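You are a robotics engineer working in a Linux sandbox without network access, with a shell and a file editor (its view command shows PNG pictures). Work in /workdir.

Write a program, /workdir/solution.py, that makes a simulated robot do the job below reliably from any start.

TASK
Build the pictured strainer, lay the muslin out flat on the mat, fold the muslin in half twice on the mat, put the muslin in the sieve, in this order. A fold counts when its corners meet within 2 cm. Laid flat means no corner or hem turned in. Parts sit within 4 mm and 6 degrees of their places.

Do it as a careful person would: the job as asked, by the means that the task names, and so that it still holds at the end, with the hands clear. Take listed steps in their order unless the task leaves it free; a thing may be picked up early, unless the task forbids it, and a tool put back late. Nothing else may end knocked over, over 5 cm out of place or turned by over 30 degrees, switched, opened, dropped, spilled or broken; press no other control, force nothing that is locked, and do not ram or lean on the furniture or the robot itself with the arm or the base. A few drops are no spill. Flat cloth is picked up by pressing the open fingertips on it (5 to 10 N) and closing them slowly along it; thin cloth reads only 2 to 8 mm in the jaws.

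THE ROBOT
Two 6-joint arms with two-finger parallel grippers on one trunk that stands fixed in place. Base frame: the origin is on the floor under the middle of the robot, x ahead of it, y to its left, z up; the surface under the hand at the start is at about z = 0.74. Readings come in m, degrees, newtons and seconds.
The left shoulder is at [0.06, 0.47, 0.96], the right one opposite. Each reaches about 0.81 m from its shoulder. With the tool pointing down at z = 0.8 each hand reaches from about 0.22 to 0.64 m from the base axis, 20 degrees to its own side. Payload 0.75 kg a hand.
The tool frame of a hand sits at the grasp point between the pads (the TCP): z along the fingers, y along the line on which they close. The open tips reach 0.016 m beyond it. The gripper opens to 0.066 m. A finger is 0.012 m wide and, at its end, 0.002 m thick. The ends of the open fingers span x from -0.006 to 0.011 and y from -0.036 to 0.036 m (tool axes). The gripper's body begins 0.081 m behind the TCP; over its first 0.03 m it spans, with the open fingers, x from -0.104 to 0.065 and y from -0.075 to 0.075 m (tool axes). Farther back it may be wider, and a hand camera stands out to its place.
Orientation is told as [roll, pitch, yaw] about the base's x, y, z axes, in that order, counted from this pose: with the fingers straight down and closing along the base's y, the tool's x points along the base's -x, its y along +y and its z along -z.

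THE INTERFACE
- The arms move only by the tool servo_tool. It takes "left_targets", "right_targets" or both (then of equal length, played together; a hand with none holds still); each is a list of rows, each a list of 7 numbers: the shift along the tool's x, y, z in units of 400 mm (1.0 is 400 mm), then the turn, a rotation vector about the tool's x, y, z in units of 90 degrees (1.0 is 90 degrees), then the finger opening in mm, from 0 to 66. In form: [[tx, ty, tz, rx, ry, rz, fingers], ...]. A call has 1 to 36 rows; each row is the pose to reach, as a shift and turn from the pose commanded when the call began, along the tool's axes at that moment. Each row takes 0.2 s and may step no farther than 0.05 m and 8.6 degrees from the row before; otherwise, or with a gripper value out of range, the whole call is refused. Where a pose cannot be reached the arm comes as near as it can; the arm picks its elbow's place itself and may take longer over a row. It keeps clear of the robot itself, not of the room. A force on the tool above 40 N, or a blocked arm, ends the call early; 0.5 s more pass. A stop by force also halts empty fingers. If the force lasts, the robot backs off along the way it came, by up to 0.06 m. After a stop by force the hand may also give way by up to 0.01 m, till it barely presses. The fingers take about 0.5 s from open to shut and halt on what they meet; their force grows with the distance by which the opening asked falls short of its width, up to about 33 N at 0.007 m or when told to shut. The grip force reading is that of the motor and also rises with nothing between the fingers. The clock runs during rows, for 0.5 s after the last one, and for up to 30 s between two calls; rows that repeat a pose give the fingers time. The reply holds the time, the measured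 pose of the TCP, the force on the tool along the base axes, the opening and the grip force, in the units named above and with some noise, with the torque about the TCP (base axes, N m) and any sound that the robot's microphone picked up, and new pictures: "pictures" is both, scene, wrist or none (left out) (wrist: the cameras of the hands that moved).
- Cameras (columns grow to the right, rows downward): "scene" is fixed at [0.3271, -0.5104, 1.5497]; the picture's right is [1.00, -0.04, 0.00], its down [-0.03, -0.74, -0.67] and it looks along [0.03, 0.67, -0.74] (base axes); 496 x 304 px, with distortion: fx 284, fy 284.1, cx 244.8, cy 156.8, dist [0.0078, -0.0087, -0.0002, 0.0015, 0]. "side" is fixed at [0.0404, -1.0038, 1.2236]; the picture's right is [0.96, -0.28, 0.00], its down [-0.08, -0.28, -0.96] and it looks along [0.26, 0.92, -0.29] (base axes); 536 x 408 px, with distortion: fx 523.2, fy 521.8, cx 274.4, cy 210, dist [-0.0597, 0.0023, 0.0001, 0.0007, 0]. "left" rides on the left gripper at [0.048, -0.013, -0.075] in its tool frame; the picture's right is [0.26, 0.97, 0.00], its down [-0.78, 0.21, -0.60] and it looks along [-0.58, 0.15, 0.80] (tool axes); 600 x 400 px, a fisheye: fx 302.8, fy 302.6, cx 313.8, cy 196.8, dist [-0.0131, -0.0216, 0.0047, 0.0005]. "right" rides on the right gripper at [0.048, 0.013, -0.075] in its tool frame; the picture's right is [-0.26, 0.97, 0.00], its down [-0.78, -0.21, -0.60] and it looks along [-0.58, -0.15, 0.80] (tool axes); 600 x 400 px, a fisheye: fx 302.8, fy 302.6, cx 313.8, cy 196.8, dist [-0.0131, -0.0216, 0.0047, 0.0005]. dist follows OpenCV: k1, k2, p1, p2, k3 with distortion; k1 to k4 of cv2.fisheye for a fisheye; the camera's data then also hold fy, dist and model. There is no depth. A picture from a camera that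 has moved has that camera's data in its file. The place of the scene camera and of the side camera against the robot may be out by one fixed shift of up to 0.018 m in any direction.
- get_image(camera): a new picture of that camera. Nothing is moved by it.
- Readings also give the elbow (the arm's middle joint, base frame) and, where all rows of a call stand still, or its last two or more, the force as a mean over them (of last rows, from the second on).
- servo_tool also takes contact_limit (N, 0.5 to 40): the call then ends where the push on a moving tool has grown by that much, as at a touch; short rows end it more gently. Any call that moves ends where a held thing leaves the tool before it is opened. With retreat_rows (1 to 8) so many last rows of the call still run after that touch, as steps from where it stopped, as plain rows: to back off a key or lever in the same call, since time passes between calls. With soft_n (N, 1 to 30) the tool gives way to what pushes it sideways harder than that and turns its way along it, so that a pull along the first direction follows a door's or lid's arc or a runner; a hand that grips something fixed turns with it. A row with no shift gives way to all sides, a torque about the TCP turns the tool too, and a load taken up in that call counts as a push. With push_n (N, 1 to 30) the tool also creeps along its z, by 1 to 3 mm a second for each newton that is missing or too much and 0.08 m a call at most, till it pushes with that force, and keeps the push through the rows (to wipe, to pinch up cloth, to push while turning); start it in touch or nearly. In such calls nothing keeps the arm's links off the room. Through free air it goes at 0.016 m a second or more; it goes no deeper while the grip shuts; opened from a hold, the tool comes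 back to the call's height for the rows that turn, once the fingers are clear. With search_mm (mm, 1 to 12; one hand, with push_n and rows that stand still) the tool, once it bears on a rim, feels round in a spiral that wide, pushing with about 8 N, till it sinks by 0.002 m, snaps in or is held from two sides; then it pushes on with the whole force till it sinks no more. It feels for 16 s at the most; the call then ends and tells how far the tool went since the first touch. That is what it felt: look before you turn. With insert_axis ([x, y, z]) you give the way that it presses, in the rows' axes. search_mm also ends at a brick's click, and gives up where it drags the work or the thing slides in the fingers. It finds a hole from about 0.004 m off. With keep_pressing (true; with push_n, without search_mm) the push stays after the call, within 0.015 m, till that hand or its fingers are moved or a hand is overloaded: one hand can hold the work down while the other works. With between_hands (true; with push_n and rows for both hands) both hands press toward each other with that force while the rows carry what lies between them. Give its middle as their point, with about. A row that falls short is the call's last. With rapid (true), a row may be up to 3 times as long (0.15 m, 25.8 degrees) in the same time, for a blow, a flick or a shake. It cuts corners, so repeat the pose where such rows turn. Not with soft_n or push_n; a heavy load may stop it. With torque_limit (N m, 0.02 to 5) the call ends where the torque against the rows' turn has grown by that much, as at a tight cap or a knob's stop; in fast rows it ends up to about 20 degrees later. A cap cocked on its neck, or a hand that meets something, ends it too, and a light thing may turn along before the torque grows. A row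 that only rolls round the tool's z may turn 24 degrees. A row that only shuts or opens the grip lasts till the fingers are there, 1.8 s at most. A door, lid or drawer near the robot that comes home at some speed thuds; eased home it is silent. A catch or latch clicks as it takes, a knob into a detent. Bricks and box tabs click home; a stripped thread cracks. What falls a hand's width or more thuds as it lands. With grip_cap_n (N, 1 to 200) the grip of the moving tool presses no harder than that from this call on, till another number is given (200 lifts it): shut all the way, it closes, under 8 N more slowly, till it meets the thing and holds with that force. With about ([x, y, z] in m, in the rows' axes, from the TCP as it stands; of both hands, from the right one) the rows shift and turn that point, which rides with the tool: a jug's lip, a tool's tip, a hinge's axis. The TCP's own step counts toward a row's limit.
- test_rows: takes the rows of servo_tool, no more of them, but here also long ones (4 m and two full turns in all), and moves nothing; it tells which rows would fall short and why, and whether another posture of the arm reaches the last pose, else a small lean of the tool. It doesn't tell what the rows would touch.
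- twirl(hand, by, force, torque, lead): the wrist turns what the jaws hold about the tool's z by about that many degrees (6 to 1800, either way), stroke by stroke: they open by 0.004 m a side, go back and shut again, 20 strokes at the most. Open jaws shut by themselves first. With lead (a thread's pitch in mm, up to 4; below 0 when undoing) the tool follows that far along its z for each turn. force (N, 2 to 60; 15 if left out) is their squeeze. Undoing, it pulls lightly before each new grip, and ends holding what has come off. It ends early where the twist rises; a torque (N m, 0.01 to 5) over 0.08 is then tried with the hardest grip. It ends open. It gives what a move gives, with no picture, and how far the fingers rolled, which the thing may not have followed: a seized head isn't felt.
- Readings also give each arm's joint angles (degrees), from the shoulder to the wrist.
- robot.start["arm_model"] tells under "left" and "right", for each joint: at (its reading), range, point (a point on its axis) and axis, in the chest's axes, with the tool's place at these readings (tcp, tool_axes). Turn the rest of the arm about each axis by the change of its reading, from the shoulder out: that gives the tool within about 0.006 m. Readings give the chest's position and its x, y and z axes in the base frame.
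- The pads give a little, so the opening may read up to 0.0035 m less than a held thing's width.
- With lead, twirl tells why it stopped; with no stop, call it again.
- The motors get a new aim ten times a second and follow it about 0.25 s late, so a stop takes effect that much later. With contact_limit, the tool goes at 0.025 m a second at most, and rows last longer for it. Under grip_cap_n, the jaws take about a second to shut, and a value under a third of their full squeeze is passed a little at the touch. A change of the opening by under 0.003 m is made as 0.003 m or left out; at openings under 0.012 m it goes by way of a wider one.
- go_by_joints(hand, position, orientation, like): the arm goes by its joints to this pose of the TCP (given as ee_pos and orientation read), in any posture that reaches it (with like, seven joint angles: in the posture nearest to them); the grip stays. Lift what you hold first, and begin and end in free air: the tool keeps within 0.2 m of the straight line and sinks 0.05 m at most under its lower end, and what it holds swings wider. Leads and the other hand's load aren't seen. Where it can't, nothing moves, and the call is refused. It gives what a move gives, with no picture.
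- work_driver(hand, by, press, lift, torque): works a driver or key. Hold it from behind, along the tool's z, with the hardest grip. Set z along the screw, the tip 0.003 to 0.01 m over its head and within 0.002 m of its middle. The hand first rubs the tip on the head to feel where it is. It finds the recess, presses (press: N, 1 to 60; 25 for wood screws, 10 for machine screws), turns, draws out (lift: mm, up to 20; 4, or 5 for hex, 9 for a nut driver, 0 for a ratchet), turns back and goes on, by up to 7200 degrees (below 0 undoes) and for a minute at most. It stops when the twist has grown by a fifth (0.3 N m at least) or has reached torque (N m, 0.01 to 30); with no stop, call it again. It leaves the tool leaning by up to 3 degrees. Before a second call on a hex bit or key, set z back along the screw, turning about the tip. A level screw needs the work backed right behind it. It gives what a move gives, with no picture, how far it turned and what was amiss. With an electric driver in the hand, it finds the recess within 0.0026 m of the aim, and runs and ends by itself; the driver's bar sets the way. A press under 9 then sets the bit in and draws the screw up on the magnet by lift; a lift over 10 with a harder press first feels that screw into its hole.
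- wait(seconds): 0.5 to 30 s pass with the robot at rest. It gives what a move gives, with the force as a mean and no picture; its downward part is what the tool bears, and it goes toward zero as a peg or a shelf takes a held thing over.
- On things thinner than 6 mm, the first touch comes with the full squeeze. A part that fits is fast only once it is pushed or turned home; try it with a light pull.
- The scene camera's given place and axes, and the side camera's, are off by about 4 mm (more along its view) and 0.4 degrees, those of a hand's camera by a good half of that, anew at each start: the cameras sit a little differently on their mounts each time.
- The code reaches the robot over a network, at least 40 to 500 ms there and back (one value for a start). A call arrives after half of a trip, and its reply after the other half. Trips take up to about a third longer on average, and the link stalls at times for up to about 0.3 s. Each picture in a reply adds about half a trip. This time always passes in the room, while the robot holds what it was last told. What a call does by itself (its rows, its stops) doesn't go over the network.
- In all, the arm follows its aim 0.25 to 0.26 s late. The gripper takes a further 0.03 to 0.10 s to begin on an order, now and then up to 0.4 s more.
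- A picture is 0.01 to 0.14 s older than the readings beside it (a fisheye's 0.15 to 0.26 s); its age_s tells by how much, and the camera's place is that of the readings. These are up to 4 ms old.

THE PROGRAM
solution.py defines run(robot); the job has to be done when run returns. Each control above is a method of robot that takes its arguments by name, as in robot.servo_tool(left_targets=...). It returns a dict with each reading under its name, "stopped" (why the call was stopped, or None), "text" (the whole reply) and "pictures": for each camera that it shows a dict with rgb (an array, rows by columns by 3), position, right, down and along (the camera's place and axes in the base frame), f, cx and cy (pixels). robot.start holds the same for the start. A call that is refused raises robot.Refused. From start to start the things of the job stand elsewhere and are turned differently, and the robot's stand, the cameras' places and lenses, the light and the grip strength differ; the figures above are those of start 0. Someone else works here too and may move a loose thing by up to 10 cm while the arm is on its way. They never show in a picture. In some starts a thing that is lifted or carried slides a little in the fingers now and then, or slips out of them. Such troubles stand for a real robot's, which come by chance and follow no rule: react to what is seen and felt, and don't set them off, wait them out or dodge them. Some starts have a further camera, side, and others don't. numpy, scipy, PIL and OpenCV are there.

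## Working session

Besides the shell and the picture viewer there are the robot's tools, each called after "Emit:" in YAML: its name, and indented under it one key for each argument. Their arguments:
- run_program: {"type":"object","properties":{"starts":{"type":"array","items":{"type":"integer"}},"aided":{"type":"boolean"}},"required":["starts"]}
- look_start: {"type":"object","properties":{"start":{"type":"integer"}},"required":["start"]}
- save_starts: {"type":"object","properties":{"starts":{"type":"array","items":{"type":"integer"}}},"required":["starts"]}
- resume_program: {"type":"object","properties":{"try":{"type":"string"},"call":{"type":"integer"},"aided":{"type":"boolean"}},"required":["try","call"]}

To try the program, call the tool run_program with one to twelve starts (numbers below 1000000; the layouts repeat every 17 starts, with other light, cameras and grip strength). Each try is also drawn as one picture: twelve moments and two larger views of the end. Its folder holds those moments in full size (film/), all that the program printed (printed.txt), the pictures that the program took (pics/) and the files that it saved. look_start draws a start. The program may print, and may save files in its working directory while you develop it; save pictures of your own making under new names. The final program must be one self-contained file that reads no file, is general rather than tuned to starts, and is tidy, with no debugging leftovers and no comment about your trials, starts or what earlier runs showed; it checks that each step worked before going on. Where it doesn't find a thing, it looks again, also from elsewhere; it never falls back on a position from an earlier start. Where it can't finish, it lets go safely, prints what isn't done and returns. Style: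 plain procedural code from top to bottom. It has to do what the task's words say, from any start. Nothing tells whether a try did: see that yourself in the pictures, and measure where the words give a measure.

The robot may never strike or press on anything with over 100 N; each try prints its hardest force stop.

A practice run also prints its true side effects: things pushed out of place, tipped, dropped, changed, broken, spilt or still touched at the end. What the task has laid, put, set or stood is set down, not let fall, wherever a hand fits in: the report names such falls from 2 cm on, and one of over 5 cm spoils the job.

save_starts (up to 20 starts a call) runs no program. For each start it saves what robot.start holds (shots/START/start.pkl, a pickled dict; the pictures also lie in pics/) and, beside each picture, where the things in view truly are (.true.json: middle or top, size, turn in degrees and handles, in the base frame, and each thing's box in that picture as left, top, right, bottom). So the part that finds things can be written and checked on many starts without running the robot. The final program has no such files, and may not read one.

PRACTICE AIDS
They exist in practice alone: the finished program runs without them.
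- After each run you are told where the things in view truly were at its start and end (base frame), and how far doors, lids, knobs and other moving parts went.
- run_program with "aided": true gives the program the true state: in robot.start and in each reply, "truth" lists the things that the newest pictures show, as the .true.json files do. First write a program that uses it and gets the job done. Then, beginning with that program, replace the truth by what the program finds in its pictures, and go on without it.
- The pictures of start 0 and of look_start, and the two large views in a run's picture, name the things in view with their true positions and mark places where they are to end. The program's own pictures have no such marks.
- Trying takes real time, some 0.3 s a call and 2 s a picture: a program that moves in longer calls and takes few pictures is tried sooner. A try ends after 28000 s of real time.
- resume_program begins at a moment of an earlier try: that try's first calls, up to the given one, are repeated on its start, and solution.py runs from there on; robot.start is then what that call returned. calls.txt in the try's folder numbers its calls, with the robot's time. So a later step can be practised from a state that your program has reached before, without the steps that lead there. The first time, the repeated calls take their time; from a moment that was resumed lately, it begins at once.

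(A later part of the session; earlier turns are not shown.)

```bash
cd /workdir && sed -n 1,200p src_038/70_fold.py && cat fake5.py | head -150
```

```text
# ---------------------------------------------------------------- folding

MIDDLE_RIDGE, END_SCOOP, CORNER_SCOOP = (0.001, 0.045, 0.023), (-0.008, 0.035, 0.035), (-0.008, 0.028, 0.028)
TAUT, FOLD_SHORT = 0.002, 0.006


def turning_route(w, hand, grasp, start, goal):
    """Poses that turn the edge pinched at `start` over onto `goal`, ending with the fingers pointing back; or None."""
    way, first, route = grasp["way"], tip_of(grasp["held"]), []
    span = goal - start - (2 * (first - start) @ way + FOLD_SHORT) * way
    for share in np.linspace(0.1, 1.0, 10):
        height = 0.012 * share + 0.38 * (span @ way) * np.sin(np.pi * share)
        back = rot(np.cross(UP, way) * grasp["back"] * np.clip(2 * share - 0.7, 0.0, 1.0))
        route.append(at_tip(back @ grasp["held"][:3, :3], first + span * (1 - np.cos(np.pi * share)) / 2 + UP * height))
    return route if all(fits(w, hand, T, 0.003) for T in route[::-1]) else None


def end_turns(w, start, goal):
    """The ways to scoop up an end of the doubled muslin at `start` and turn it over: (cost, hand, grasp)."""
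    way, turns = unit(goal - start), []
    for hand in HANDS if on_one_level(w, start, way, END_SCOOP) else ():
        for lean in (0.0, -0.17, -0.35, 0.17, -0.5):
            for grasp in grasps_at(w, hand, start, way, END_SCOOP, lean * heading(outward(w, hand, start))):
                backs = (back for back in np.arange(0.88, 0.4, -0.07) if turning_route(w, hand, dict(grasp, back=back), start, goal))
                if back := next(backs, None):
                    turns.append((grasp["cost"] - 3 * back, hand, dict(grasp, back=back)))
    return turns


def strip_places(w):
    """Places on the mat for the doubled muslin, with x along it, from which a hand can fold it again with room to spare."""
    mat, options = place_of(w, "mat")[:3, 3], []
    for angle in np.radians([20, 30, 40]):
        for shift in ((0.0, 0.0), (0.0, 0.025), (0.012, 0.015), (0.0, 0.045)):
            place = upright(*mat, angle) @ pose(p=[*shift, 0.0])
            room = min(on_mat_by(w, corner) for corner in apply(place, rectangle(0.12, 0.06, 0, ANY, 0.06)[:, :3]))
            costs = [min([turn[0] for turn in end_turns(w, *apply(place, [[0.12 + more, y, 0], [more - 0.12, y, 0]]))] + [9.0])
                     for more, y in ((0.008, -0.02), (-0.008, 0.015))]
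            options.append((sum(costs) + 100 * max(0.012 - room, 0) - 0.5 * angle, place))
    print("places", np.array([o[0] for o in options]).round(1) + 5.3)  # DEV
    return [place for _, place in sorted(options, key=lambda option: option[0])]


def middle_routes(w, hand, spot, middle, way, swing, end):
    """Ways for a hand to lift a point of the fold line, swing round, and trail both halves down: (cost, grasp, poses)."""
    trail, spoke = rot(UP * swing) @ way, (spot - middle) * (1 + TAUT / np.linalg.norm(spot - middle))
    over = end - 0.19 * trail
    stages = [(middle + (over - middle) * share + UP * height, share) for share, height in ((0, 0.12), (1 / 3, 0.13), (2 / 3, 0.13))]
    stages += [(end - behind * trail + UP * height, 1.0) for behind, height in ((0.19, 0.13), (0.14, 0.098), (0.045, 0.04), (0.0, 0.008))]
    wrist, found = unit(spoke) * (0.3 if hand == "right" else 0.0), []
    for grasp in grasps_at(w, hand, spot - MIDDLE_RIDGE[2] * way, way, MIDDLE_RIDGE, wrist):
        yaw, route = split_turn(w[hand], grasp["pose"])[2], []
        for point, share in stages:
            T = hold_pose(w, hand, point + rot(UP * swing * share) @ spoke, yaw + swing * share, wrist @ heading(yaw))
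            if T is None or abs(split_turn(w[hand], T)[2] - yaw - swing * share) > 1:
                break
            route.append(T)
        else:
            found.append((grasp["cost"] + max(tilt_of(T @ pose(DOWN)) for T in route), grasp, route))
    return found


def plan_first_fold(w, corners, place):
    """Both hands' grasps and routes that leave the doubled muslin at this place, and the way it is trailed; or None."""
    middles, plans = (corners + np.roll(corners, -1, 0)) / 2, []
    for left, right in zip(middles, np.roll(middles, 2, 0)):
        swing = wrap(yaw_of(place) - bearing(left - right))
        for side in (1, -1) if abs(swing) < 1.7 else ():
            way, end = side * unit(np.cross(UP, left - right)), apply(place, [0.0, side * 0.055, 0.0])
            for inset in (0.14, 0.2):
                options = [middle_routes(w, hand, own + inset * (other - own), middles.mean(0), way, swing, end)
                           for hand, own, other in (("left", left, right), ("right", right, left))]
                plans += [(one[0] + other[0] + 3 * inset + 0.2 * abs(swing), side * place[:3, 1], {"left": one, "right": other})
                          for one in options[0] for other in options[1]]
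    for _, trail, both in sorted(plans, key=lambda plan: plan[0]):
        grasps, routes = ({hand: both[hand][k] for hand in HANDS} for k in (1, 2))
        if tightest(w, {hand: grasps[hand]["pose"] for hand in HANDS}, routes) > 0.006:
            print("fold plan", round(_, 2), np.degrees(yaw_of(place)).round(), trail, [np.degrees(split_turn(w[h], T)).round() for h in HANDS for T in (grasps[h]["pose"], routes[h][-1])])  # DEV
            return grasps, routes, trail
    return None


def corners_of(cloth):
    return np.c_[four_sides(cloth)[0], np.full(4, MAT_TOP)]


def fold_first(w, cloth):
    """Lift the flat muslin along its middle line, so that its halves hang together, and trail them down."""
    plan = next(filter(None, (plan_first_fold(w, corners_of(cloth), place) for place in strip_places(w))), None)
    if plan is None:
        return
    grasps, routes, w["closed_side"] = plan
    w["_way"] = grasps["left"]["way"]  # DEV
    if pinch(w, grasps):
        carry(w, {hand: routes[hand][:4] for hand in HANDS}, 0.025)
        cloth_state(w, "hanging")  # DEV
        carry(w, {hand: routes[hand][4:] for hand in HANDS}, 0.018)
        cloth_state(w, "down")  # DEV
        w["held_at"], w["doubled"] = [tip_of(tool(w, hand)) for hand in HANDS], True
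        let_go(w, dict.fromkeys(HANDS, w["closed_side"]), 0.024)


def layer_left(w, hand, edge, way):
    """Whether the hand's camera still sees muslin lying where the edge was lifted from."""
    cloth, seen = cloth_cells(w, look(w, hand))
    zone = seen & covered(upright(*(edge + 0.014 * way), bearing(way)), 0.009, 0.04)
    print("zone", zone.sum(), (cloth & zone).sum())  # DEV
    return (cloth & zone).sum() > 0.2 * zone.sum()


def fold_second(w, cloth):
    """Scoop up both layers at one end of the doubled muslin, and turn them over onto the other end."""
    corners, plans = corners_of(cloth), []
    for a, b, c, d in (np.roll(corners, -k, 0) for k in range(4)):
        share = 0.5 - 0.08 * np.sign((b - a) @ w["closed_side"])
        start, goal = a + share * (b - a), d + share * (c - d)
        if np.linalg.norm(goal - start) > 0.8 * SIDE:
            plans += [(*turn, start, goal) for turn in end_turns(w, start, goal)]
    if not plans:
        return
    _, hand, grasp, start, goal = min(plans, key=lambda plan: plan[0])
    grasps, way = {hand: grasp}, grasp["way"]
    print("end turn", hand, start, goal, np.degrees(split_turn(w[hand], grasp["pose"])).round(), grasp["back"])  # DEV
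    if not pinch(w, grasps):
        return
    route = turning_route(w, hand, grasps[hand], start, goal) or turning_route(w, hand, grasp, start, goal)
    held = carry(w, {hand: route[:3]}, 0.014)
    cloth_state(w, "lifted")  # DEV
    if not held or layer_left(w, hand, start, way):
        carry(w, {hand: route[1::-1] + [shifted(grasps[hand]["held"], 0.003 * UP - 0.002 * way)]}, 0.014)
        let_go(w, {hand: -way}, 0.036, IRON, {hand: raised(grasps[hand]["held"], 0.003)})
        return
    carry(w, {hand: route[3:]}, 0.014)
    settle(w, hand, route[-1], 0.002, TIP, 1)
    print("turned", miss_of(w, hand, route[-1], TIP) * 1e3, tip_of(route[-1]), w[hand]["opening"]); cloth_state(w, "down")  # DEV
    w["held_at"], w["closed_corner"] = [], w["closed_side"] - way
    set_grips(w, [hand], 12.0)
    move(w, hand, *(at_tip(rot(np.cross(way, UP) * back) @ route[-1][:3, :3], tip_of(route[-1]) + out * way + up * UP)
                    for out, up, back in ((0.034, 0.008, 0.19), (0.034, 0.06, 0.3))), step=0.014, grip=12.0)


def fold_muslin(w):
    """Lay the muslin out and fold it twice, starting over whenever a fold is not true; give its outline."""
    cloth = search_cloth(w)
    for _ in range(5):
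        cloth = lay_flat(w, cloth)
        for count, fold in enumerate((fold_first, fold_second)):
            for _ in range(5):
                if has_folds(cloth, count):
                    fold(w, cloth)
                    cloth = search_cloth(w)
            if not has_folds(cloth, count + 1):
                break
        else:
            return cloth
    raise GiveUp("the muslin's corners do not meet")


def sieve_route(w, grasp):
    """The left hand's poses that take the hanging muslin over the sieve and trail it in, and the way it trails; or None."""
    sieve, routes = place_of(w, "sieve"), []
    floor, first_yaw = sieve[:3, 3] - UP * 0.03, split_turn(w["left"], grasp["held"])[2]
    for way in (heading(yaw_of(sieve) + (k + 0.5) * np.pi / 2) for k in range(4)):
        yaw = first_yaw + wrap(bearing(way) - bearing(-grasp["way"]))
        points = [floor + way * ahead + UP * height for ahead, height in
                  ((-0.095, 0.205), (-0.095, 0.18), (-0.075, 0.14), (-0.02, 0.092), (0.035, 0.04), (0.06, 0.01))]
        route = [hold_pose(w, "left", np.r_[tip_of(grasp["held"])[:2], points[0][2]], first_yaw)]
        route += [hold_pose(w, "left", point, yaw, margin=-1.0) for point in points]
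        if all(T is not None for T in route) and all(abs(split_turn(w["left"], T)[2] - yaw) < 1 for T in route[1:]):
            routes.append((abs(yaw - first_yaw) + 4 * tilt_of(route[-1] @ pose(DOWN)), route, way))
    return min(routes, key=lambda option: option[0])[1:] if routes else None


def put_in_sieve(w, cloth):
    """Scoop up the folded muslin by its closed corner and lay it in the sieve; tell whether it arrived."""
    corners = corners_of(cloth)
    corner = max(corners, key=lambda corner: corner @ w["closed_corner"])
    inward = unit(corners.mean(0) - corner)
    for grasp in sorted(edge_grasps(w, "left", cloth, corner + 0.005 * inward, inward, CORNER_SCOOP), key=lambda grasp: grasp["cost"]):
        plan = sieve_route(w, grasp)
        if plan is not None and pinch(w, {"left": grasp}):
            route, way = plan
            held = carry(w, {"left": route[:1]}, 0.025) and carry(w, {"left": route[1:2]}, 0.025)
            cloth_state(w, "hanging")  # DEV
            held = held and carry(w, {"left": route[2:]}, 0.012)
            cloth_state(w, "down")  # DEV
            set_grips(w, ["left"], 14.0)
            drawn_back = shifted(tool(w, "left"), 0.012 * way + 0.012 * UP)
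            move(w, "left", drawn_back, raised(drawn_back, 0.1), grip=14.0, step=0.014)
            return held
    return False
"""whole cloth job on the stand-in: fake5.py K..."""
import fake,sys,os,numpy as np
from fake import *
def rect(c,a,hx,hy): return (apply(upright(*c[:2],0,a),[[-hx,-hy,0],[hx,-hy,0],[hx,hy,0],[-hx,hy,0]])[:,:2])
def hook(name,fn):
    if name not in G: return
    f=G[name]
    def g(w,*a,**k):
        r=f(w,*a,**k);fn(w,r,*a);return r
    G[name]=g
S={}
def setp(w,p): F=S['F'];F.polys=[np.array(p)-F.T['mat'][0]['centre'][:2]];F.n=1
M=lambda w:place_of(w,'mat')[:2,3]
hook('draw_out',lambda w,r,*a:setp(w,np.array(POLY[2])+M(w)))
hook('spread_out',lambda w,r,*a:setp(w,rect(lay_frame(w)[:2,3],yaw_of(lay_frame(w)),.121,.121)))
def turned(w,r,*a):
    m,s=w['_fold'];k=(m+s)/2;e=s+.012*unit(s-m)*np.array([[1],[0]]);setp(w,np.array([k[0],k[1],e[1],e[0]])[:,:2])
hook('turn_over',turned)
G['layer_left']=lambda *a:False
class F3(Fake):
    def servo_tool(s,**k):
        n=s.n;r=Fake.servo_tool(s,**k);s.n=n;return r
os.makedirs('/tmp/fk',exist_ok=True);os.chdir('/tmp/fk')
for k in map(int,sys.argv[1:]):
    G['_LOG'].clear();G['_OUT'].clear();G['_NOW']['t']=0;print('start',k);S['F']=F3(k,POLY);G['run'](S['F'])
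    print('\n'.join(l[:230] for l in G['_OUT'] if any(t in l for t in os.environ.get('SHOW','] turn ,FOLD,TIGHT,strokes,] drag ,SIEVE').split(','))))
```

```bash
cd /workdir && ls runs | sed 's/_start.*//' | sort | uniq -c | tail -16 | tr '\n' ' '; for d in $(grep -l "fold plan" runs/*/log.txt); do echo "== $d"; grep -E "fold plan|cloth (hanging|down|seen)|F1|lifted \[" $d | awk '/fold plan/{n=6} n>0{print; n--}' | cut -c1-230; done | head -120
```

```text
      1 024       1 025      12 026      10 027      12 028      12 029       8 030       1 031       1 032       1 033       1 034       1 035       1 036       1 037       1 038      12 039 == runs/010_start8/log.txt
[ 76 260.2] fold plan 0.8697 ('left', array([  0.,  -0., -75.]), array([0.4239, 0.1853, 0.745 ])) ('right', array([ 20.,   4., -79.]), array([ 0.4802, -0.0277,  0.7471]))
[ 82 280.0] lifted [0.0017, 0.0008]
[ 87 303.9]   cloth seen 0.47 [[0.272, -0.087, 0.745], [0.277, -0.067, 0.749], [0.256, 0.153, 0.761], [0.244, 0.121, 0.763]] 0.46 0.775 [0.021 0.221 0.034 0.211]
[ 87 303.9] fold plan 0.1424 ('left', array([ 0., -0., 11.]), array([0.2883, 0.1525, 0.745 ]))
[ 93 323.8] lifted [0.0017]
[ 97 340.7]   cloth seen 0.30 [[0.272, -0.087, 0.746], [0.277, -0.053, 0.757], [0.305, -0.072, 0.757], [0.256, 0.064, 0.771]] 0.28 0.791 [0.036 0.034 0.145 0.154]
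== runs/015_start10/log.txt
[ 59 216.1] fold plan 0.5386 ('left', array([ 0., -0., 86.]), array([0.4939, 0.1005, 0.745 ])) ('right', array([ 0., -0., 79.]), array([ 0.4539, -0.1137,  0.745 ]))
[ 65 240.0] lifted [0.0016, 0.002] [31.9, 31.8]
[ 70 259.1]   cloth seen 0.43 [[0.278, -0.081, 0.746], [0.277, -0.081, 0.751], [0.294, 0.132, 0.768], [0.295, 0.13, 0.752]] 0.41 0.777 [0.005 0.214 0.016 0.212]
[ 70 259.1] fold plan 0.0992 ('left', array([  0.,  -0., -11.]), array([0.3436, 0.1084, 0.745 ]))
[ 76 278.1] lifted [0.0023] [31.8]
[ 80 298.3]   cloth seen 0.24 [[0.278, -0.082, 0.745], [0.28, -0.071, 0.747], [0.272, -0.141, 0.749], [0.26, -0.102, 0.778]] 0.24 0.778 [0.011 0.07  0.05  0.043]
== runs/015_start3/log.txt
[ 47 139.1] fold plan 0.6184 ('left', array([ 5., -1., 76.]), array([0.3582, 0.1269, 0.7455])) ('right', array([ 0., -0., 78.]), array([ 0.3009, -0.0837,  0.745 ]))
[ 53 171.3] lifted [0.002, 0.0018] [1.7, 33.0]
[ 58 190.4]   cloth seen 0.56 [[0.536, -0.141, 0.756], [0.563, 0.052, 0.764], [0.573, 0.082, 0.745], [0.511, -0.145, 0.748]] 0.52 0.764 [0.195 0.037 0.235 0.027]
== runs/015_start5/log.txt
[ 59 181.1] fold plan 0.5021 ('left', array([  0.,  -0., -79.]), array([0.5033, 0.0993, 0.745 ])) ('right', array([  0.,  -0., -84.]), array([ 0.5109, -0.1205,  0.745 ]))
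[ 66 206.8] lifted [0.0016, 0.0] [33.0, 23.8]
[ 72 222.2] lifted [0.0016] [32.9]
[ 78 242.2]   cloth seen 0.44 [[0.332, -0.155, 0.745], [0.323, 0.073, 0.745], [0.318, 0.069, 0.752], [0.343, -0.152, 0.756]] 0.43 0.775 [0.228 0.009 0.222 0.016]
[ 78 242.2] fold plan 0.1108 ('right', array([ 0., -0.,  3.]), array([ 0.3651, -0.1245,  0.745 ]))
[ 84 267.0] lifted [0.008] [23.2]
[ 88 282.9]   cloth seen 0.23 [[0.302, -0.012, 0.762], [0.327, 0.073, 0.745], [0.301, 0.067, 0.757], [0.338, 0.058, 0.754]] 0.23 0.778 [0.09  0.029 0.038 0.079]
== runs/015_start6/log.txt
[ 84 283.7] fold plan 0.7568 ('left', array([  0.,  -0., -84.]), array([0.2865, 0.1381, 0.745 ])) ('right', array([  0.,  -0., -90.]), array([ 0.3016, -0.0585,  0.745 ]))
[ 90 307.3] lifted [0.0025, 0.0014] [2.8, 24.2]
[ 95 327.6]   cloth seen 0.54 [[0.515, 0.166, 0.758], [0.484, 0.166, 0.745], [0.521, -0.066, 0.749], [0.525, -0.054, 0.76]] 0.51 0.761 [0.034 0.235 0.017 0.22 ]
[ 95 327.6] fold plan 0.4792 ('left', array([ 0., -0.,  3.]), array([0.4638, 0.1581, 0.745 ]))
[101 347.5] lifted [0.0014] [24.6]
[105 364.4]   cloth seen 0.31 [[0.486, -0.087, 0.746], [0.529, 0.043, 0.752], [0.519, -0.066, 0.745], [0.528, -0.045, 0.757]] 0.3 0.774 [0.137 0.11  0.026 0.06 ]
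== runs/015_start7/log.txt
[ 82 279.2] fold plan 0.8686 ('left', array([  0.,  -0., -91.]), array([0.3303, 0.1703, 0.745 ])) ('right', array([  0.,  -0., -86.]), array([ 0.3311, -0.0483,  0.745 ]))
[ 88 302.0] lifted [0.0, 0.0017] [22.1, 29.4]
[ 93 312.0] lifted [0.0015] [29.3]
[ 98 331.4]   cloth seen 0.45 [[0.518, 0.194, 0.745], [0.513, 0.146, 0.757], [0.527, -0.04, 0.748], [0.517, -0.034, 0.745]] 0.41 0.774 [0.05  0.187 0.012 0.228]
[ 98 331.4] fold plan 0.3363 ('left', array([ 0., -0.,  1.]), array([0.4929, 0.1735, 0.745 ]))
[104 354.8] lifted [0.003] [2.9]
[108 370.5]   cloth seen 0.28 [[0.511, -0.045, 0.774], [0.517, -0.04, 0.746], [0.543, -0.034, 0.756], [0.515, -0.026, 0.744]] 0.24 0.775 [0.029 0.028 0.031 0.036]
== runs/015_start9/log.txt
[ 74 228.1] fold plan 0.7809 ('left', array([ -5.,   1., -99.]), array([0.5403, 0.1296, 0.7455])) ('right', array([   0.,   -0., -103.]), array([ 0.495 , -0.0812,  0.745 ]))
[ 80 251.0] lifted [0.0016, 0.0016] [33.3, 33.3]
[ 85 270.7]   cloth seen 0.53 [[0.321, 0.182, 0.758], [0.327, 0.18, 0.747], [0.285, -0.061, 0.747], [0.302, -0.026, 0.766]] 0.5 0.767 [0.013 0.245 0.043 0.209]
[ 85 270.7] fold plan 0.0361 ('left', array([  0.,  -0., -11.]), array([0.3644, 0.157 , 0.745 ]))
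[ 91 294.0] lifted [0.0064] [11.8]
[ 95 314.0]   cloth seen 0.32 [[0.263, -0.049, 0.748], [0.278, 0.075, 0.75], [0.285, -0.061, 0.746], [0.297, -0.025, 0.755]] 0.3 0.778 [0.125 0.136 0.039 0.042]
== runs/023_start0/log.txt
[ 70 219.4] fold plan
[ 77 240.3] lifted [0.0015, 0.0015]
[ 80 245.4]   cloth hanging [[0.327, -0.159, 0.766], [0.335, -0.165, 0.762], [0.244, 0.042, 0.766], [0.241, 0.039, 0.765]] 0.1 0.886 [0.011 0.226 0.004 0.216]
[ 81 250.0]   cloth down [[0.404, -0.134, 0.747], [0.404, -0.141, 0.745], [0.327, 0.087, 0.751], [0.328, 0.083, 0.755]] 0.47 0.764 [0.007 0.241 0.006 0.23 ]
[ 86 265.9]   cloth seen 0.52 [[0.404, -0.134, 0.747], [0.404, -0.141, 0.745], [0.327, 0.088, 0.751], [0.328, 0.083, 0.754]] 0.5 0.76 [0.007 0.242 0.006 0.23 ]
[ 86 265.9] fold plan
[ 92 284.4] lifted [0.0013]
[ 93 290.4]   cloth down [[0.4, -0.133, 0.747], [0.404, -0.141, 0.745], [0.32, 0.034, 0.745], [0.399, -0.125, 0.756]] 0.34 0.774 [0.009 0.194 0.178 0.012]
[ 97 301.0]   cloth seen 0.35 [[0.4, -0.133, 0.747], [0.404, -0.141, 0.745], [0.319, 0.034, 0.745], [0.402, -0.125, 0.756]] 0.35 0.773 [0.009 0.195 0.18  0.012]
[103 320.6] lifted [0.0015]
[105 328.0]   cloth hanging [[0.556, 0.214, 0.741], [0.5, 0.277, 0.747], [0.471, 0.342, 0.886], [0.507, 0.265, 0.764]] 0.17 0.93 [0.085 0.156 0.149 0.074]
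== runs/023_start1/log.txt
[ 86 254.4] fold plan
[ 92 279.5] lifted [0.0017, 0.0018]
[ 93 283.1]   cloth hanging [[0.28, -0.096, 0.771], [0.283, 0.12, 0.779], [0.266, 0.142, 0.768], [0.27, -0.09, 0.772]] 0.11 0.886 [0.216 0.03  0.232 0.012]
[ 94 287.8]   cloth down [[0.36, -0.097, 0.745], [0.36, 0.128, 0.747], [0.347, 0.145, 0.757], [0.358, -0.093, 0.746]] 0.47 0.767 [0.225 0.024 0.239 0.005]
[ 99 303.1]   cloth seen 0.51 [[0.359, -0.097, 0.745], [0.359, 0.128, 0.747], [0.35, 0.146, 0.759], [0.358, -0.093, 0.746]] 0.49 0.763 [0.225 0.023 0.239 0.004]
[ 99 303.1] fold plan
[105 321.9] lifted [0.0017]
[106 327.7]   cloth down [[0.359, -0.097, 0.745], [0.333, 0.047, 0.76], [0.38, -0.096, 0.757], [0.357, -0.079, 0.746]] 0.29 0.781 [0.147 0.151 0.031 0.018]
[110 339.8]   cloth seen 0.30 [[0.359, -0.097, 0.745], [0.333, 0.05, 0.756], [0.374, -0.099, 0.745], [0.357, -0.079, 0.746]] 0.31 0.776 [0.15  0.155 0.026 0.018]
[117 360.1] lifted [0.0]
[123 370.9] lifted [0.0021]
== runs/023_start10/log.txt
[107 324.4] fold plan
[113 345.8] lifted [0.0016, 0.0016]
[114 349.4]   cloth hanging [[0.241, -0.072, 0.759], [0.291, 0.147, 0.771], [0.284, 0.151, 0.765], [0.231, -0.071, 0.761]] 0.1 0.887 [0.225 0.01  0.228 0.01 ]
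[115 354.0]   cloth down [[0.306, -0.093, 0.745], [0.367, 0.132, 0.748], [0.356, 0.143, 0.745], [0.306, -0.091, 0.751]] 0.48 0.762 [0.233 0.016 0.239 0.006]
[120 369.8]   cloth seen 0.54 [[0.306, -0.093, 0.745], [0.367, 0.132, 0.747], [0.356, 0.143, 0.745], [0.306, -0.091, 0.751]] 0.51 0.756 [0.233 0.016 0.239 0.006]
[120 369.8] fold plan
[126 388.4] lifted [0.0016]
[127 394.1]   cloth down [[0.306, -0.093, 0.745], [0.334, 0.077, 0.754], [0.319, -0.081, 0.77], [0.306, -0.088, 0.752]] 0.33 0.775 [0.173 0.16  0.023 0.009]
[131 405.1]   cloth seen 0.34 [[0.306, -0.093, 0.745], [0.334, 0.077, 0.753], [0.318, -0.089, 0.756], [0.306, -0.087, 0.752]] 0.33 0.775 [0.172 0.167 0.013 0.009]
[137 423.6] lifted [0.007]
[139 430.8]   cloth hanging [[0.593, 0.246, 0.778], [0.551, 0.325, 0.872], [0.615, 0.228, 0.747], [0.567, 0.22, 0.741]] 0.18 0.93 [0.13  0.171 0.049 0.052]
== runs/023_start11/log.txt
[ 65 215.8] fold plan
[ 71 240.7] lifted [0.0015, 0.0015]
[ 72 244.2]   cloth hanging [[0.273, 0.132, 0.762], [0.277, -0.1, 0.762], [0.291, -0.09, 0.764], [0.294, 0.127, 0.776]] 0.09 0.886 [0.232 0.017 0.217 0.026]
[ 73 248.7]   cloth down [[0.368, 0.138, 0.748], [0.374, -0.101, 0.761], [0.374, -0.091, 0.753], [0.386, 0.126, 0.759]] 0.47 0.764 [0.239 0.013 0.217 0.024]
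[ 78 264.0]   cloth seen 0.53 [[0.368, 0.138, 0.748], [0.374, -0.101, 0.761], [0.374, -0.091, 0.753], [0.386, 0.125, 0.759]] 0.5 0.762 [0.239 0.013 0.216 0.025]
[ 78 264.0] fold plan
[ 84 282.6] lifted [0.0018]
[ 85 288.3]   cloth down [[0.378, -0.082, 0.767], [0.374, -0.098, 0.765], [0.374, -0.09, 0.753], [0.371, 0.07, 0.746]] 0.34 0.773 [0.017 0.014 0.16  0.154]
[ 89 299.6]   cloth seen 0.35 [[0.376, -0.083, 0.757], [0.374, -0.099, 0.763], [0.374, -0.091, 0.753], [0.371, 0.07, 0.746]] 0.35 0.771 [0.017 0.013 0.161 0.153]
[ 95 318.5] lifted [0.0024]
[ 97 325.3]   cloth hanging [[0.494, 0.257, 0.764], [0.591, 0.214, 0.743], [0.47, 0.296, 0.782], [0.513, 0.32, 0.888]] 0.19 0.934 [0.108 0.151 0.117 0.14 ]
== runs/023_start3/log.txt
[118 339.7] fold plan
[125 358.5] lifted [0.0015, 0.0015]
[128 363.6]   cloth hanging [[0.285, -0.112, 0.762], [0.325, 0.107, 0.78], [0.296, 0.121, 0.764], [0.278, -0.118, 0.759]] 0.08 0.885 [0.223 0.036 0.24  0.01 ]
[129 368.1]   cloth down [[0.373, -0.122, 0.751], [0.392, 0.103, 0.745], [0.377, 0.119, 0.753], [0.37, -0.123, 0.754]] 0.47 0.765 [0.226 0.023 0.242 0.004]
[134 383.2]   cloth seen 0.53 [[0.373, -0.122, 0.752], [0.392, 0.102, 0.745], [0.378, 0.119, 0.754], [0.369, -0.123, 0.754]] 0.51 0.757 [0.225 0.024 0.242 0.005]
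[134 383.2] fold plan
[140 401.9] lifted [0.0018]
[141 407.5]   cloth down [[0.373, -0.121, 0.753], [0.388, -0.108, 0.76], [0.378, -0.124, 0.78], [0.366, -0.113, 0.75]] 0.24 0.78 [0.021 0.027 0.034 0.011]
[145 418.8]   cloth seen 0.26 [[0.373, -0.122, 0.751], [0.387, -0.108, 0.76], [0.378, -0.144, 0.766], [0.366, -0.113, 0.751]] 0.25 0.777 [0.022 0.038 0.036 0.011]
[151 437.3] lifted [0.0077]
[153 444.6]   cloth hanging [[0.495, 0.331, 0.814], [0.503, 0.316, 0.837], [0.53, 0.253, 0.742], [0.585, 0.262, 0.741]] 0.13 0.934 [0.029 0.117 0.056 0.135]
== runs/023_start4/log.txt
[ 59 161.7] fold plan
[ 65 191.7] lifted [0.0016, 0.0]
[ 70 206.2] lifted [0.0019]
[ 71 209.6]   cloth hanging [[0.246, -0.051, 0.762], [0.331, 0.164, 0.772], [0.309, 0.18, 0.762], [0.246, -0.036, 0.769]] 0.11 0.884 [0.231 0.029 0.225 0.017]
[ 72 214.0]   cloth down [[0.329, -0.079, 0.752], [0.399, 0.14, 0.744], [0.393, 0.158, 0.754], [0.331, -0.062, 0.747]] 0.46 0.767 [0.23  0.021 0.229 0.018]
[ 77 229.3]   cloth seen 0.50 [[0.328, -0.078, 0.752], [0.399, 0.14, 0.744], [0.393, 0.158, 0.754], [0.331, -0.062, 0.747]] 0.49 0.763 [0.229 0.021 0.229 0.017]
[ 77 229.3] fold plan
[ 83 246.7] lifted [0.0019]
[ 84 252.6]   cloth down [[0.329, -0.078, 0.753], [0.343, -0.048, 0.762], [0.334, -0.065, 0.771], [0.331, -0.061, 0.746]] 0.25 0.775 [0.034 0.021 0.025 0.018]
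[ 88 263.0]   cloth seen 0.25 [[0.328, -0.079, 0.751], [0.339, -0.055, 0.762], [0.328, -0.078, 0.76], [0.331, -0.061, 0.745]] 0.26 0.762 [0.029 0.026 0.023 0.019]
[ 94 280.4] lifted [0.0022]
```

```bash
cd /workdir && python3 s8.py 039 | cut -c1-260; cat src/40_space.py | sed -n 1,161p
```

```text
17 D:20 | D:39 | H-7:44 | S+3:98/94 g22 e68 z5 | H-7:104/99 g2 e2 z10 | FLAT
18 D:21 | D:42 | S-7:103/99 g6 e14 z15 | FLAT
19 D:20 | D:33 | H-7:83 | H-r7:98/93 g16 e36 z1 | m3:90/85 g35 e42 z1 | H+3:103/97 g16 e20 z18 | m1:104/98 g6 e2 z13 | FLAT
20 D:21 | D:31 | S-0:41 | H-7:44 | S+0:40 | H-7:44 | H+0:47 | H-:50 | H-:50 | H-7:80
21 D:21 | D:38 | S-0:46 | H+5:98/92 g21 e51 z14 | H-r7:94/88 g25 e58 z12 | H+5:105/99 g4 e4 z7 | FLAT
22 D:21 | D:29 | S-0:66 | H+r0:96/89 g17 e19 z10 | H-7:101/95 g5 e17 z13 | m1:101/95 g4 e16 z13 | H-r0:105/99 g2 e4 z10 | H+0:39 | S+r3:79 | H-r7:104/98 g3 e7 z6 | FLAT
23 D:21 | D:36 | S-7:104/100 g12 e23 z13 | m1:103/98 g6 e19 z13 | FLAT
24 D:21 | D:33 | H-0:49 | S+5:97/92 g40 e78 z2 | H-r7:103/97 g34 e57 z8 | H-r0:103/97 g8 e14 z9 | H-r7:101/95 g15 e25 z11 | m1:103/99 g6 e8 z11 | H+5:92/87 g24 e59 z9 | H-r0:103/97 g14 e17 z14 | H-r0:102/98 g12 e25 z13 | D:38
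25 D:22 | D:27 | S+0:29 | S-7:47 | S+0:37 | S-:41 | S+0:41 | S-0:95/89 g35 e62 z10 | H+0:99/94 g12 e19 z7 | m3:98/93 g13 e12 z6
26 D:19 | D:33 | S+0:30 | S-0:44 | H-0:55 | H+5:95/90 g30 e53 z2 | H-7:102/97 g16 e23 z15 | m3:101/97 g18 e30 z14 | H-r7:104/98 g10 e13 z15 | m2:102/97 g6 e9 z11 | FLAT
27 D:20 | D:41 | H-7:43 | S+0:81 | H+0:84 | H-7:103/98 g12 e25 z7 | m1:102/97 g18 e43 z8 | H+0:32 | S+r0:30 | H+0:76 | H-7:96/90 g24 e51 z10
28 D:21 | D:26 | S-0:50 | S+5:76 | H-r7:100/95 g17 e26 z4 | H+5:102/96 g21 e53 z5 | H-7:105/99 g6 e7 z6 | FLAT


# ---------------------------------------------------------------- room to move

TIP = np.array([0.002, 0.0, 0.015])
HAND_BALLS = np.array([[0.003, 0, -0.015, 0.016], [0.003, -0.02, -0.05, 0.024], [0.003, 0.02, -0.05, 0.024],
                       [0, -0.052, -0.088, 0.028], [0, 0, -0.088, 0.03], [0, 0.052, -0.088, 0.028],
                       [0.045, 0, -0.086, 0.024], [-0.05, 0, -0.13, 0.026], [-0.092, 0, -0.122, 0.03],
                       [0, 0, -0.13, 0.042], [0, 0, -0.17, 0.04], [0, 0, -0.2, 0.04]])
PLATFORM = (upright(-0.122, 0.0, 0.84), 0.3, 0.6)


def at_tip(R, point):
    """The tool's pose with these axes and its fingertips at the point."""
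    return pose(R, np.asarray(point, float) - R @ TIP)


def tip_of(T):
    return apply(T, TIP)


def outward(w, hand, point):
    return bearing(np.asarray(point) - w[hand]["points"][1])


def arm_balls(w, hand, T):
    """Balls (x, y, z, radius) that cover the hand at T and its forearm."""
    shoulder, wrist = w[hand]["points"][1], apply(T, [0, 0, -0.2])
    span = wrist - shoulder
    rise = np.sqrt(max(0.303 ** 2 - span @ span / 4, 0.0))
    elbow = shoulder + span / 2 + rise * unit(UP - unit(span) * unit(span)[2])
    forearm = wrist + np.linspace(0.15, 1.0, 6)[:, None] * (elbow - wrist)
    return np.vstack([np.c_[apply(T, HAND_BALLS[:, :3]), HAND_BALLS[:, 3]], np.c_[forearm, np.full(6, 0.045)]])


def room_left(balls, blocks):
    """The least gap between the balls and upright blocks, each given as (pose of its top, half length, half width)."""
    gaps = [balls[3:, 2] - balls[3:, 3] - TABLE]
    for top, half_x, half_y in [*blocks, PLATFORM]:
        local = apply(inv(top), balls[:, :3])
        beyond = np.c_[np.abs(local[:, :2]) - [half_x, half_y], local[:, 2]]
        gaps.append(np.linalg.norm(np.maximum(beyond, 0), axis=1) - balls[:, 3])
    return min(gap.min() for gap in gaps)


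def gap_between(a, b):
    return (np.linalg.norm(a[:, None, :3] - b[None, :, :3], axis=2) - a[:, None, 3] - b[None, :, 3]).min()


def fits(w, hand, T, margin=0.012):
    """Whether the arm can hold the tool at T with joints to spare, clear of what stands on the table."""
    if np.linalg.norm(apply(T, [0, 0, -0.2]) - w[hand]["points"][1]) > 0.585:
        return False
    return room_left(arm_balls(w, hand, T), w["blocks"].values()) > margin and reachable(w[hand], T)


def hold_pose(w, hand, point, yaw, pitch=0.0, margin=0.012):
    """The pose that fits with the fingertips at the point, leaning least from this yaw and pitch; or None."""
    way = outward(w, hand, point)
    for lean in np.radians(np.arange(0, 66, 5)):
        for turn in (0.0, np.pi, 0.8, -0.8, 2.3, -2.3) if 0 < lean < 0.55 else (0.0,):
            T = at_tip(rot(heading(way + turn - np.pi / 2) * lean) @ tool_axes(yaw, pitch), point)
            if fits(w, hand, T, margin):
                return T
    return None


def watch_pose(w, hand, target, turn, distance, least=0.0, ahead=0.3):
    """A pose that fits, from which the hand's camera looks down on the target as steeply as it can."""
    way = outward(w, hand, target)
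    in_tool = w[hand]["mount"][:3, 3] + distance * np.array([-np.sin(ahead), 0.0, np.cos(ahead)])
    for lean in np.arange(least, 1.1, 0.07):
        R = rot(heading(way - np.pi / 2) * lean) @ tool_axes(way + turn, ahead)
        T = pose(R, np.asarray(target, float) - R @ in_tool)
        if fits(w, hand, T, 0.03):
            return T
    return None


def park(w, hand):
    return pose(tool_axes(-SIDES[hand] * 1.3, -0.2), [0.32, SIDES[hand] * 0.33, 1.05])


def clearance(w, poses):
    """The least gap that the hands, at these poses or where they are, leave to each other and to what stands there."""
    balls = [arm_balls(w, hand, poses[hand] if hand in poses else tool(w, hand)) for hand in HANDS]
    return min(gap_between(*balls), *(room_left(own, w["blocks"].values()) for own in balls))


def tightest(w, starts, route):
    paths, still = lay_path(w, starts, route, 0.04), {hand: tool(w, hand) for hand in HANDS}
    return min(clearance(w, {**still, **dict(zip(paths, poses))}) for poses in zip(*paths.values()))


def travel(w, goals, then=None, **options):
    """Take the hands to their goals through free air, by a detour if the straight way is too tight."""
    regain_aims(w, goals)
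    starts = {hand: tool(w, hand) for hand in goals}
    enough, routes = min(0.02, clearance(w, goals) - 0.002, clearance(w, starts) - 0.002), []
    for aside, up in ((0, 0), (0.04, 0), (0, 0.06), (0.08, 0), (0.06, 0.08), (0.12, 0.04), (0, 0.16), (0.12, 0.16)):
        route = {hand: [shifted(T, [0, SIDES[hand] * aside, up]) for T in (starts[hand], goal) if aside or up] + [goal]
                 for hand, goal in goals.items()}
        routes.append((tightest(w, starts, route), route))
        if routes[-1][0] >= enough:
            break
    route = max(routes, key=lambda pair: pair[0])[1]
    if max(r[0] for r in routes) < enough: print("TIGHT", max(r[0] for r in routes))  # DEV
    return move_hands(w, {hand: route[hand] + (then[hand] if then else []) for hand in goals}, **{"step": 0.042, **options})


def learn_touch(w, hand, height, doubt=0.0007):
    """Update the filter with the fingertips being at this height."""
    def tip_height(state):
        return tip_of(tool(w, hand, state=state))[2]

    J = np.array([tip_height(w["state"] + 1e-6 * d) - tip_height(w["state"]) for d in np.eye(len(w["state"]))]) / 1e-6
    gain = w["doubt"] @ J / (J @ w["doubt"] @ J + doubt ** 2)
    print("touch", hand, (tip_height(w["state"]) - height) * 1e3, np.sqrt(J @ w["doubt"] @ J) * 1e3)  # DEV
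    w["state"] = w["state"] + gain * (height - tip_height(w["state"]))
    w["doubt"] = w["doubt"] - np.outer(gain, J @ w["doubt"])


def press(w, force, openings):
    """Bear down with this force where the tools are, while each hand's fingers take its openings."""
    aims = within_row_limits(w, {hand: [pressing_aim(w[hand], w[hand]["q"], force)] * len(own) for hand, own in openings.items()})
    return play(w, aims, {hand: [own[0]] * (len(aims[hand]) - len(own)) + own for hand, own in openings.items()})


def watch(w, poses):
    """Go to these poses with open fingers and take a view from each."""
    if not travel(w, poses, grip=OPEN, pictures="wrist"):
        rise(w, poses, 0.06)
        travel(w, poses, grip=OPEN, pictures="wrist")
    pictures = w["reply"]["pictures"]
    return [make_view(w, hand, pictures[hand]) if hand in pictures else look(w, hand) for hand in poses]


def rise(w, hands, height, **options):
    return move_hands(w, {hand: [raised(tool(w, hand), height)] for hand in hands}, **options)


def touch_down(w, poses):
    """Lower the tools to these poses, and on by small steps until something holds them back."""
    goals = {hand: raised(T, -0.003) for hand, T in poses.items()}
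    for _ in range(8):
        move_hands(w, {hand: [T] for hand, T in goals.items()}, step=0.005)
        print("down", *[(h, round(miss_of(w, h, T, TIP)[2] * 1e3, 1), w[h]["force"][2]) for h, T in goals.items()])  # DEV
        goals = {hand: raised(T, -0.004) for hand, T in goals.items() if miss_of(w, hand, T, TIP)[2] < 0.002}
        if not goals:
            break


def feel_height(w, spots, height):
    """Touch a bare surface of known height with the shut fingertips, to learn where these are."""
    travel(w, {hand: raised(T, 0.07) for hand, T in spots.items()}, {hand: [raised(T, 0.018)] for hand, T in spots.items()},
           grip=0.0, learn=True)
    touch_down(w, {hand: raised(T, 0.009) for hand, T in spots.items()})
    press(w, 6.0, dict.fromkeys(spots, [0.0] * 2))
    for hand in spots:
        learn_touch(w, hand, height)
    rise(w, spots, 0.07)
```

```bash
cd /workdir && for d in runs/039_start*; do echo "== $d"; grep -E "VAR2|F2 |\] turn |turned|overlaps|dragged left|dragged right" $d/log.txt | awk '/VAR2/{n=1} n>0{print}' | grep -v "F2 pinched\|F2 hanging\|F2 end\|F2 probed" | cut -c12-150 | head -16; done
```

```text
== runs/039_start17
 VAR2 0.022 (-0.008, 0.024, 0.024) 0.0
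== runs/039_start18
 VAR2 0.022 (-0.008, 0.024, 0.024) 0.03
 F2 before    U2  -9  54  2 | U1-247  51  1 | L1-241  33  2 | spread 251 planar 251
 turn ('left', (-0.008, 0.024, 0.024), 0.5, np.float64(0.25), array([  3., -21.,  25.]))
 F2 lifted    U2 -10  54  3 | U1-183  41 67 | L1-239  33  5 | spread 240 planar 240
 F2 smoothed  U2 -29  76 -3 | U1-252  53  1 | L1-240  33  1 | spread 256 planar 256
 F2 seen      U2 -29  76 -3 | U1-252  53  1 | L1-240  33  1 | spread 256 planar 256
 F2 before    U2 -25  80 -3 | U1-249 104  1 | L1-238  82  1 | spread 256 planar 256
 turn ('left', (-0.008, 0.036, 0.036), 0.75, np.float64(0.18), array([  4., -16.,  35.]))
 F2 lifted    U2 -26  82 -3 | U1-192  73 58 | L1-237  82  4 | spread 241 planar 241
 turned ('left', array([-0.5259,  0.9382, -1.7508]), array([ 0.2744, -0.0387,  0.7546]), 0.0021)
 F2 down      U2 -25  82 -3 | U1 -62  53  8 | L1-232  84 13 | spread 236 planar 236
 F2 released  U2 -25  82 -1 | U1 -40  42  8 | L1-206  92  1 | spread 214 planar 214
 F2 smoothed  U2 -26  84 -1 | U1 -37  48  7 | L1-206  92  1 | spread 214 planar 214
 F2 seen      U2 -26  84 -1 | U1 -37  48  7 | L1-206  92  1 | spread 214 planar 214
 overlaps seen [-1.3308  1.3672] reckoned [  -9.3589 -137.5758] out [ 1.9784 20.6583] miss 0.0374
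== runs/039_start19
 VAR2 0.022 (-0.008, 0.024, 0.024) 0.0
== runs/039_start20
== runs/039_start21
 VAR2 0.04 (-0.008, 0.024, 0.024) 0.0
 F2 before    U2  -6   5  2 | U1-234  -6  7 | L1-241   2  1 | spread 241 planar 241
 turn ('left', (-0.008, 0.024, 0.024), 0.0, np.float64(0.18), array([  4., -11., -10.]))
 F2 lifted    U2  -6   4  2 | U1-183 -10 72 | L1-189 -11 74 | spread 202 planar 189
 turned ('left', array([ 0.9375, -2.6263,  0.616 ]), array([0.3421, 0.154 , 0.754 ]), 0.0022)
 F2 down      U2  -1   3  2 | U1 -32 -11 23 | L1 -39 -14 27 | spread 49 planar 42
 F2 released  U2  -1   3  2 | U1 -29  -3 96 | L1 -37  -5103 | spread 108 planar 37
 F2 smoothed  U2  -1   3  3 | U1 -50 -32 18 | L1 -83 -27 11 | spread 88 planar 87
 F2 seen      U2  -1   3  3 | U1 -50 -32 18 | L1 -83 -27 11 | spread 88 planar 87
 overlaps seen [-0.3179  8.4868] reckoned [32.9147 59.637 ] out [ 3.6795 -2.3503] miss 0.0071
 dragged left [ 2.5173 -7.0244 -0.    ] [ 1.939   0.33   -0.0902] [-2.3  2.6  4.3]
 F2 dragged   U2   0   0  4 | U1 -53 -37 18 | L1 -84 -29 12 | spread 90 planar 89
 F2 seen      U2   0   0  4 | U1 -53 -37 18 | L1 -84 -29 12 | spread 90 planar 89
 overlaps seen [0.0274 1.4402] reckoned [33.9874 55.2348] out [0.5775 0.9097] miss 0.007
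 F2 down      U2   6   7  0 | U1  33  14  1 | L1  17  35  6 | spread 40 planar 39
== runs/039_start22
 VAR2 0.04 (-0.008, 0.024, 0.024) 0.03
 F2 before    U2  -7   5 13 | U1-241  -4  5 | L1-235  -5  0 | spread 241 planar 241
 turn ('left', (-0.008, 0.024, 0.024), 0.0, np.float64(-0.31), array([-6., -1.,  9.]))
 F2 lifted    U2 -10   7 12 | U1-195  -1 64 | L1-190  -6 55 | spread 204 planar 195
 turned ('left', array([-0.642 , -0.5149,  0.8014]), array([ 0.3338, -0.103 ,  0.753 ]), 0.0024)
 F2 down      U2  -9   7 10 | U1 -28   8 12 | L1 -34  -2  6 | spread 34 planar 34
 F2 released  U2  -7  10 10 | U1  -4   5 17 | L1 -18  -4 14 | spread 22 planar 18
 F2 smoothed  U2  -6  12  6 | U1   5  10 13 | L1  -3   2 15 | spread 17 planar 14
 F2 seen      U2  -6  12  6 | U1   5  10 13 | L1  -3   2 15 | spread 17 planar 14
 overlaps seen [17.2099 10.3414] reckoned [28.9817 27.5528] out [-3.4357  4.5879] miss 0.0062
 dragged right [ 2.0742 15.7224 -0.    ] [ 0.9478 -2.1451 -0.0009] [-1.9 -3.   2.4]
 F2 dragged   U2  -8   2  7 | U1   2  -2 15 | L1 -10  -9 15 | spread 19 planar 14
 dragged right [ 3.1842  8.9441 -0.    ] [ 0.9949 -0.9418 -0.0314] [ 0.4 -0.9  5.2]
 F2 dragged   U2  -8   1  9 | U1  -1  -3 15 | L1 -17  -9 15 | spread 24 planar 19
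 F2 seen      U2  -8   1  9 | U1  -1  -3 15 | L1 -17  -9 15 | spread 24 planar 19
 overlaps seen [-1.4474  4.2917] reckoned [-2.4258 30.8792] out [ 6.3245 -9.2087] miss 0.0037
== runs/039_start23
 VAR2 0.022 (-0.008, 0.036, 0.036) 0.0
 F2 before    U2 -21 -28 12 | U1-252   0 10 | L1-245  -2  1 | spread 252 planar 252
 turn ('left', (-0.008, 0.036, 0.036), 0.0, np.float64(0.11), array([  5., -10.,  -4.]))
 F2 lifted    U2 -23 -33 12 | U1-192   3 54 | L1-178  -5 60 | spread 199 planar 192
 turned ('left', array([ 0.4839, -1.3583,  1.9125]), array([0.3367, 0.1482, 0.754 ]), 0.0026)
 F2 down      U2 -21 -17 15 | U1 -55  -3 12 | L1 -40  -9 18 | spread 56 planar 55
 F2 released  U2 -23 -15 15 | U1 -53  -2 36 | L1 -46  -9 26 | spread 62 planar 53
 F2 smoothed  U2  -8  -3 16 | U1  -9  18 40 | L1 -39  11 19 | spread 44 planar 41
 F2 seen      U2  -8  -3 16 | U1  -9  18 40 | L1 -39  11 19 | spread 44 planar 41
 overlaps seen [-1.946   2.0994] reckoned [17.3922 33.617 ] out [20.7872 -3.6139] miss 0.0055
 dragged left [20.8817  3.2114  0.    ] [-0.9318 -0.3683 -0.7751] [-0.6 -1.7  0.5]
 F2 dragged   U2   1  -9  9 | U1   7   3 34 | L1 -34   1 17 | spread 44 planar 41
 dragged left [20.7716 -0.8325 -0.    ] [-1.322  -0.8755  0.431 ] [-0.8  0.1  2.2]
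 F2 dragged   U2   4 -30  9 | U1  10 -22 35 | L1 -31 -14 17 | spread 45 planar 41
 F2 seen      U2   4 -30  9 | U1  10 -22 35 | L1 -31 -14 17 | spread 45 planar 41
 overlaps seen [5.7373 0.8447] reckoned [24.4009 22.8654] out [1.3315 2.6992] miss 0.0046
== runs/039_start24
== runs/039_start25
 VAR2 0.022 (-0.008, 0.036, 0.036) 0.0
== runs/039_start26
 VAR2 0.04 (-0.008, 0.036, 0.036) 0.03
 F2 before    U2 -18  -8 12 | U1-236   3 13 | L1-241   5  8 | spread 241 planar 241
 turn ('left', (-0.008, 0.036, 0.036), 0.5, np.float64(0.46), array([  3., -21.,  25.]))
 F2 lifted    U2 -23  -6 13 | U1-175 -17 78 | L1-175 -14 70 | spread 191 planar 176
 turned ('left', array([-0.4318,  1.4265, -0.047 ]), array([ 0.3465, -0.0288,  0.7551]), 0.0019)
 F2 down      U2 -21  -4 13 | U1 -38 -18 28 | L1 -42 -18 22 | spread 49 planar 46
 F2 released  U2 -23  -5 10 | U1 -15  -4 10 | L1 -26  -7 12 | spread 27 planar 27
 F2 smoothed  U2  -9   3  6 | U1   3   6  7 | L1  16   6  9 | spread 25 planar 25
 F2 seen      U2  -9   3  6 | U1   3   6  7 | L1  16   6  9 | spread 25 planar 25
 overlaps seen [ 7.2561 18.9642] reckoned [42.3443 34.4609] out [ 3.4086 -1.0446] miss 0.0057
 dragged right [-2.958   5.5696 -0.    ] [ 1.5776 -2.6031  0.2732] [-3.4 -5.   1.1]
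 F2 dragged   U2 -10   3  6 | U1   3   6  7 | L1  10   7  9 | spread 20 planar 20
 dragged right [-1.9902 17.2376 -0.    ] [ 1.6245 -2.3478  0.3898] [-2.  -5.2  1.4]
 F2 dragged   U2 -12   3  5 | U1  -4  11  9 | L1  -7  17  8 | spread 19 planar 18
 F2 seen      U2 -12   3  5 | U1  -4  11  9 | L1  -7  17  8 | spread 19 planar 18
 overlaps seen [5.6171 8.1164] reckoned [22.1379 19.3164] out [3.5167 3.1273] miss 0.0062
== runs/039_start27
 VAR2 0.04 (-0.008, 0.036, 0.036) 0.0
 F2 before    U2   7   1 18 | U1-200 -93  6 | L1-209 -38  1 | spread 218 planar 218
 turn ('left', (-0.008, 0.036, 0.036), 0.25, np.float64(0.18), array([ -3., -11.,  13.]))
 F2 lifted    U2   6   3 17 | U1-177 -80 38 | L1-177 -17 48 | spread 194 planar 193
 turned ('left', array([ 1.3982, -0.3581, -0.4491]), array([ 0.3011, -0.0579,  0.754 ]), 0.0016)
 F2 down      U2   6   2 17 | U1 -83 -72  9 | L1 -57  -5  7 | spread 110 planar 109
 F2 released  U2   6   2 17 | U1 -84 -72  9 | L1 -61   0  8 | spread 110 planar 110
 F2 smoothed  U2  17  13  5 | U1 -77 -68  7 | L1  -8  28 19 | spread 117 planar 117
 F2 seen      U2  17  13  5 | U1 -77 -68  7 | L1  -8  28 19 | spread 117 planar 117
 overlaps seen [17.0154 20.2488] reckoned [58.8266 28.1541] out [11.6896 16.2909] miss 0.0094
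 dragged right [ 4.4215 15.6614 -0.    ] [ 1.9155 -0.9771  0.2805] [0.6 1.4 0.8]
 F2 dragged   U2  13  10  7 | U1 -88 -74  4 | L1 -22  19 21 | spread 124 planar 124
 dragged right [ 4.3926 18.8947 -0.    ] [ 1.9623 -1.0427  0.0181] [ 0.6 -0.9  2.9]
 F2 dragged   U2  12   9  8 | U1 -89 -76  5 | L1 -40  16 20 | spread 124 planar 124
 F2 seen      U2  12   9  8 | U1 -89 -76  5 | L1 -40  16 20 | spread 124 planar 124
 overlaps seen [13.9858 20.1876] reckoned [33.0636  8.5104] out [14.0656 -0.8394] miss 0.0103
== runs/039_start28
 VAR2 0.04 (-0.008, 0.036, 0.036) 0.03
 F2 before    U2  12   7  7 | U1-225  -2 14 | L1-233   1  5 | spread 244 planar 244
 turn ('left', (-0.008, 0.036, 0.036), 0.0, np.float64(-0.24), array([-6., -0.,  3.]))
 F2 lifted    U2   5  13  9 | U1-167  -4 79 | L1-176   7 69 | spread 191 planar 181
 turned ('left', array([-1.6745,  0.2931,  0.111 ]), array([ 0.3438, -0.0766,  0.753 ]), 0.0019)
 F2 down      U2   4  13 12 | U1 -31  -2 31 | L1 -38  10 23 | spread 45 planar 42
 F2 released  U2   6  14  6 | U1   6   7  9 | L1  -1   8 18 | spread 20 planar 15
 F2 smoothed  U2  15  17  2 | U1  18  13  0 | L1  28  16 10 | spread 34 planar 32
 F2 seen      U2  15  17  2 | U1  18  13  0 | L1  28  16 10 | spread 34 planar 32
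 overlaps seen [ 2.4711 34.3576] reckoned [53.3407 35.3425] out [1.6496 1.2143] miss 0.0083
 dragged right [-1.9555 32.2862 -0.    ] [ 2.3513 -1.4905  0.0718] [1.8 0.2 2.7]
 F2 dragged   U2   8  17  2 | U1   9  15  3 | L1  -5  18  7 | spread 20 planar 18
 F2 seen      U2   8  17  2 | U1   9  15  3 | L1  -5  18  7 | spread 20 planar 18
 overlaps seen [7.7535 5.2094] reckoned [19.2993  4.4236] out [1.6988 3.5792] miss 0.0066
 F2 down      U2  20  10  1 | U1  29   6  1 | L1  18  10  6 | spread 29 planar 29
```

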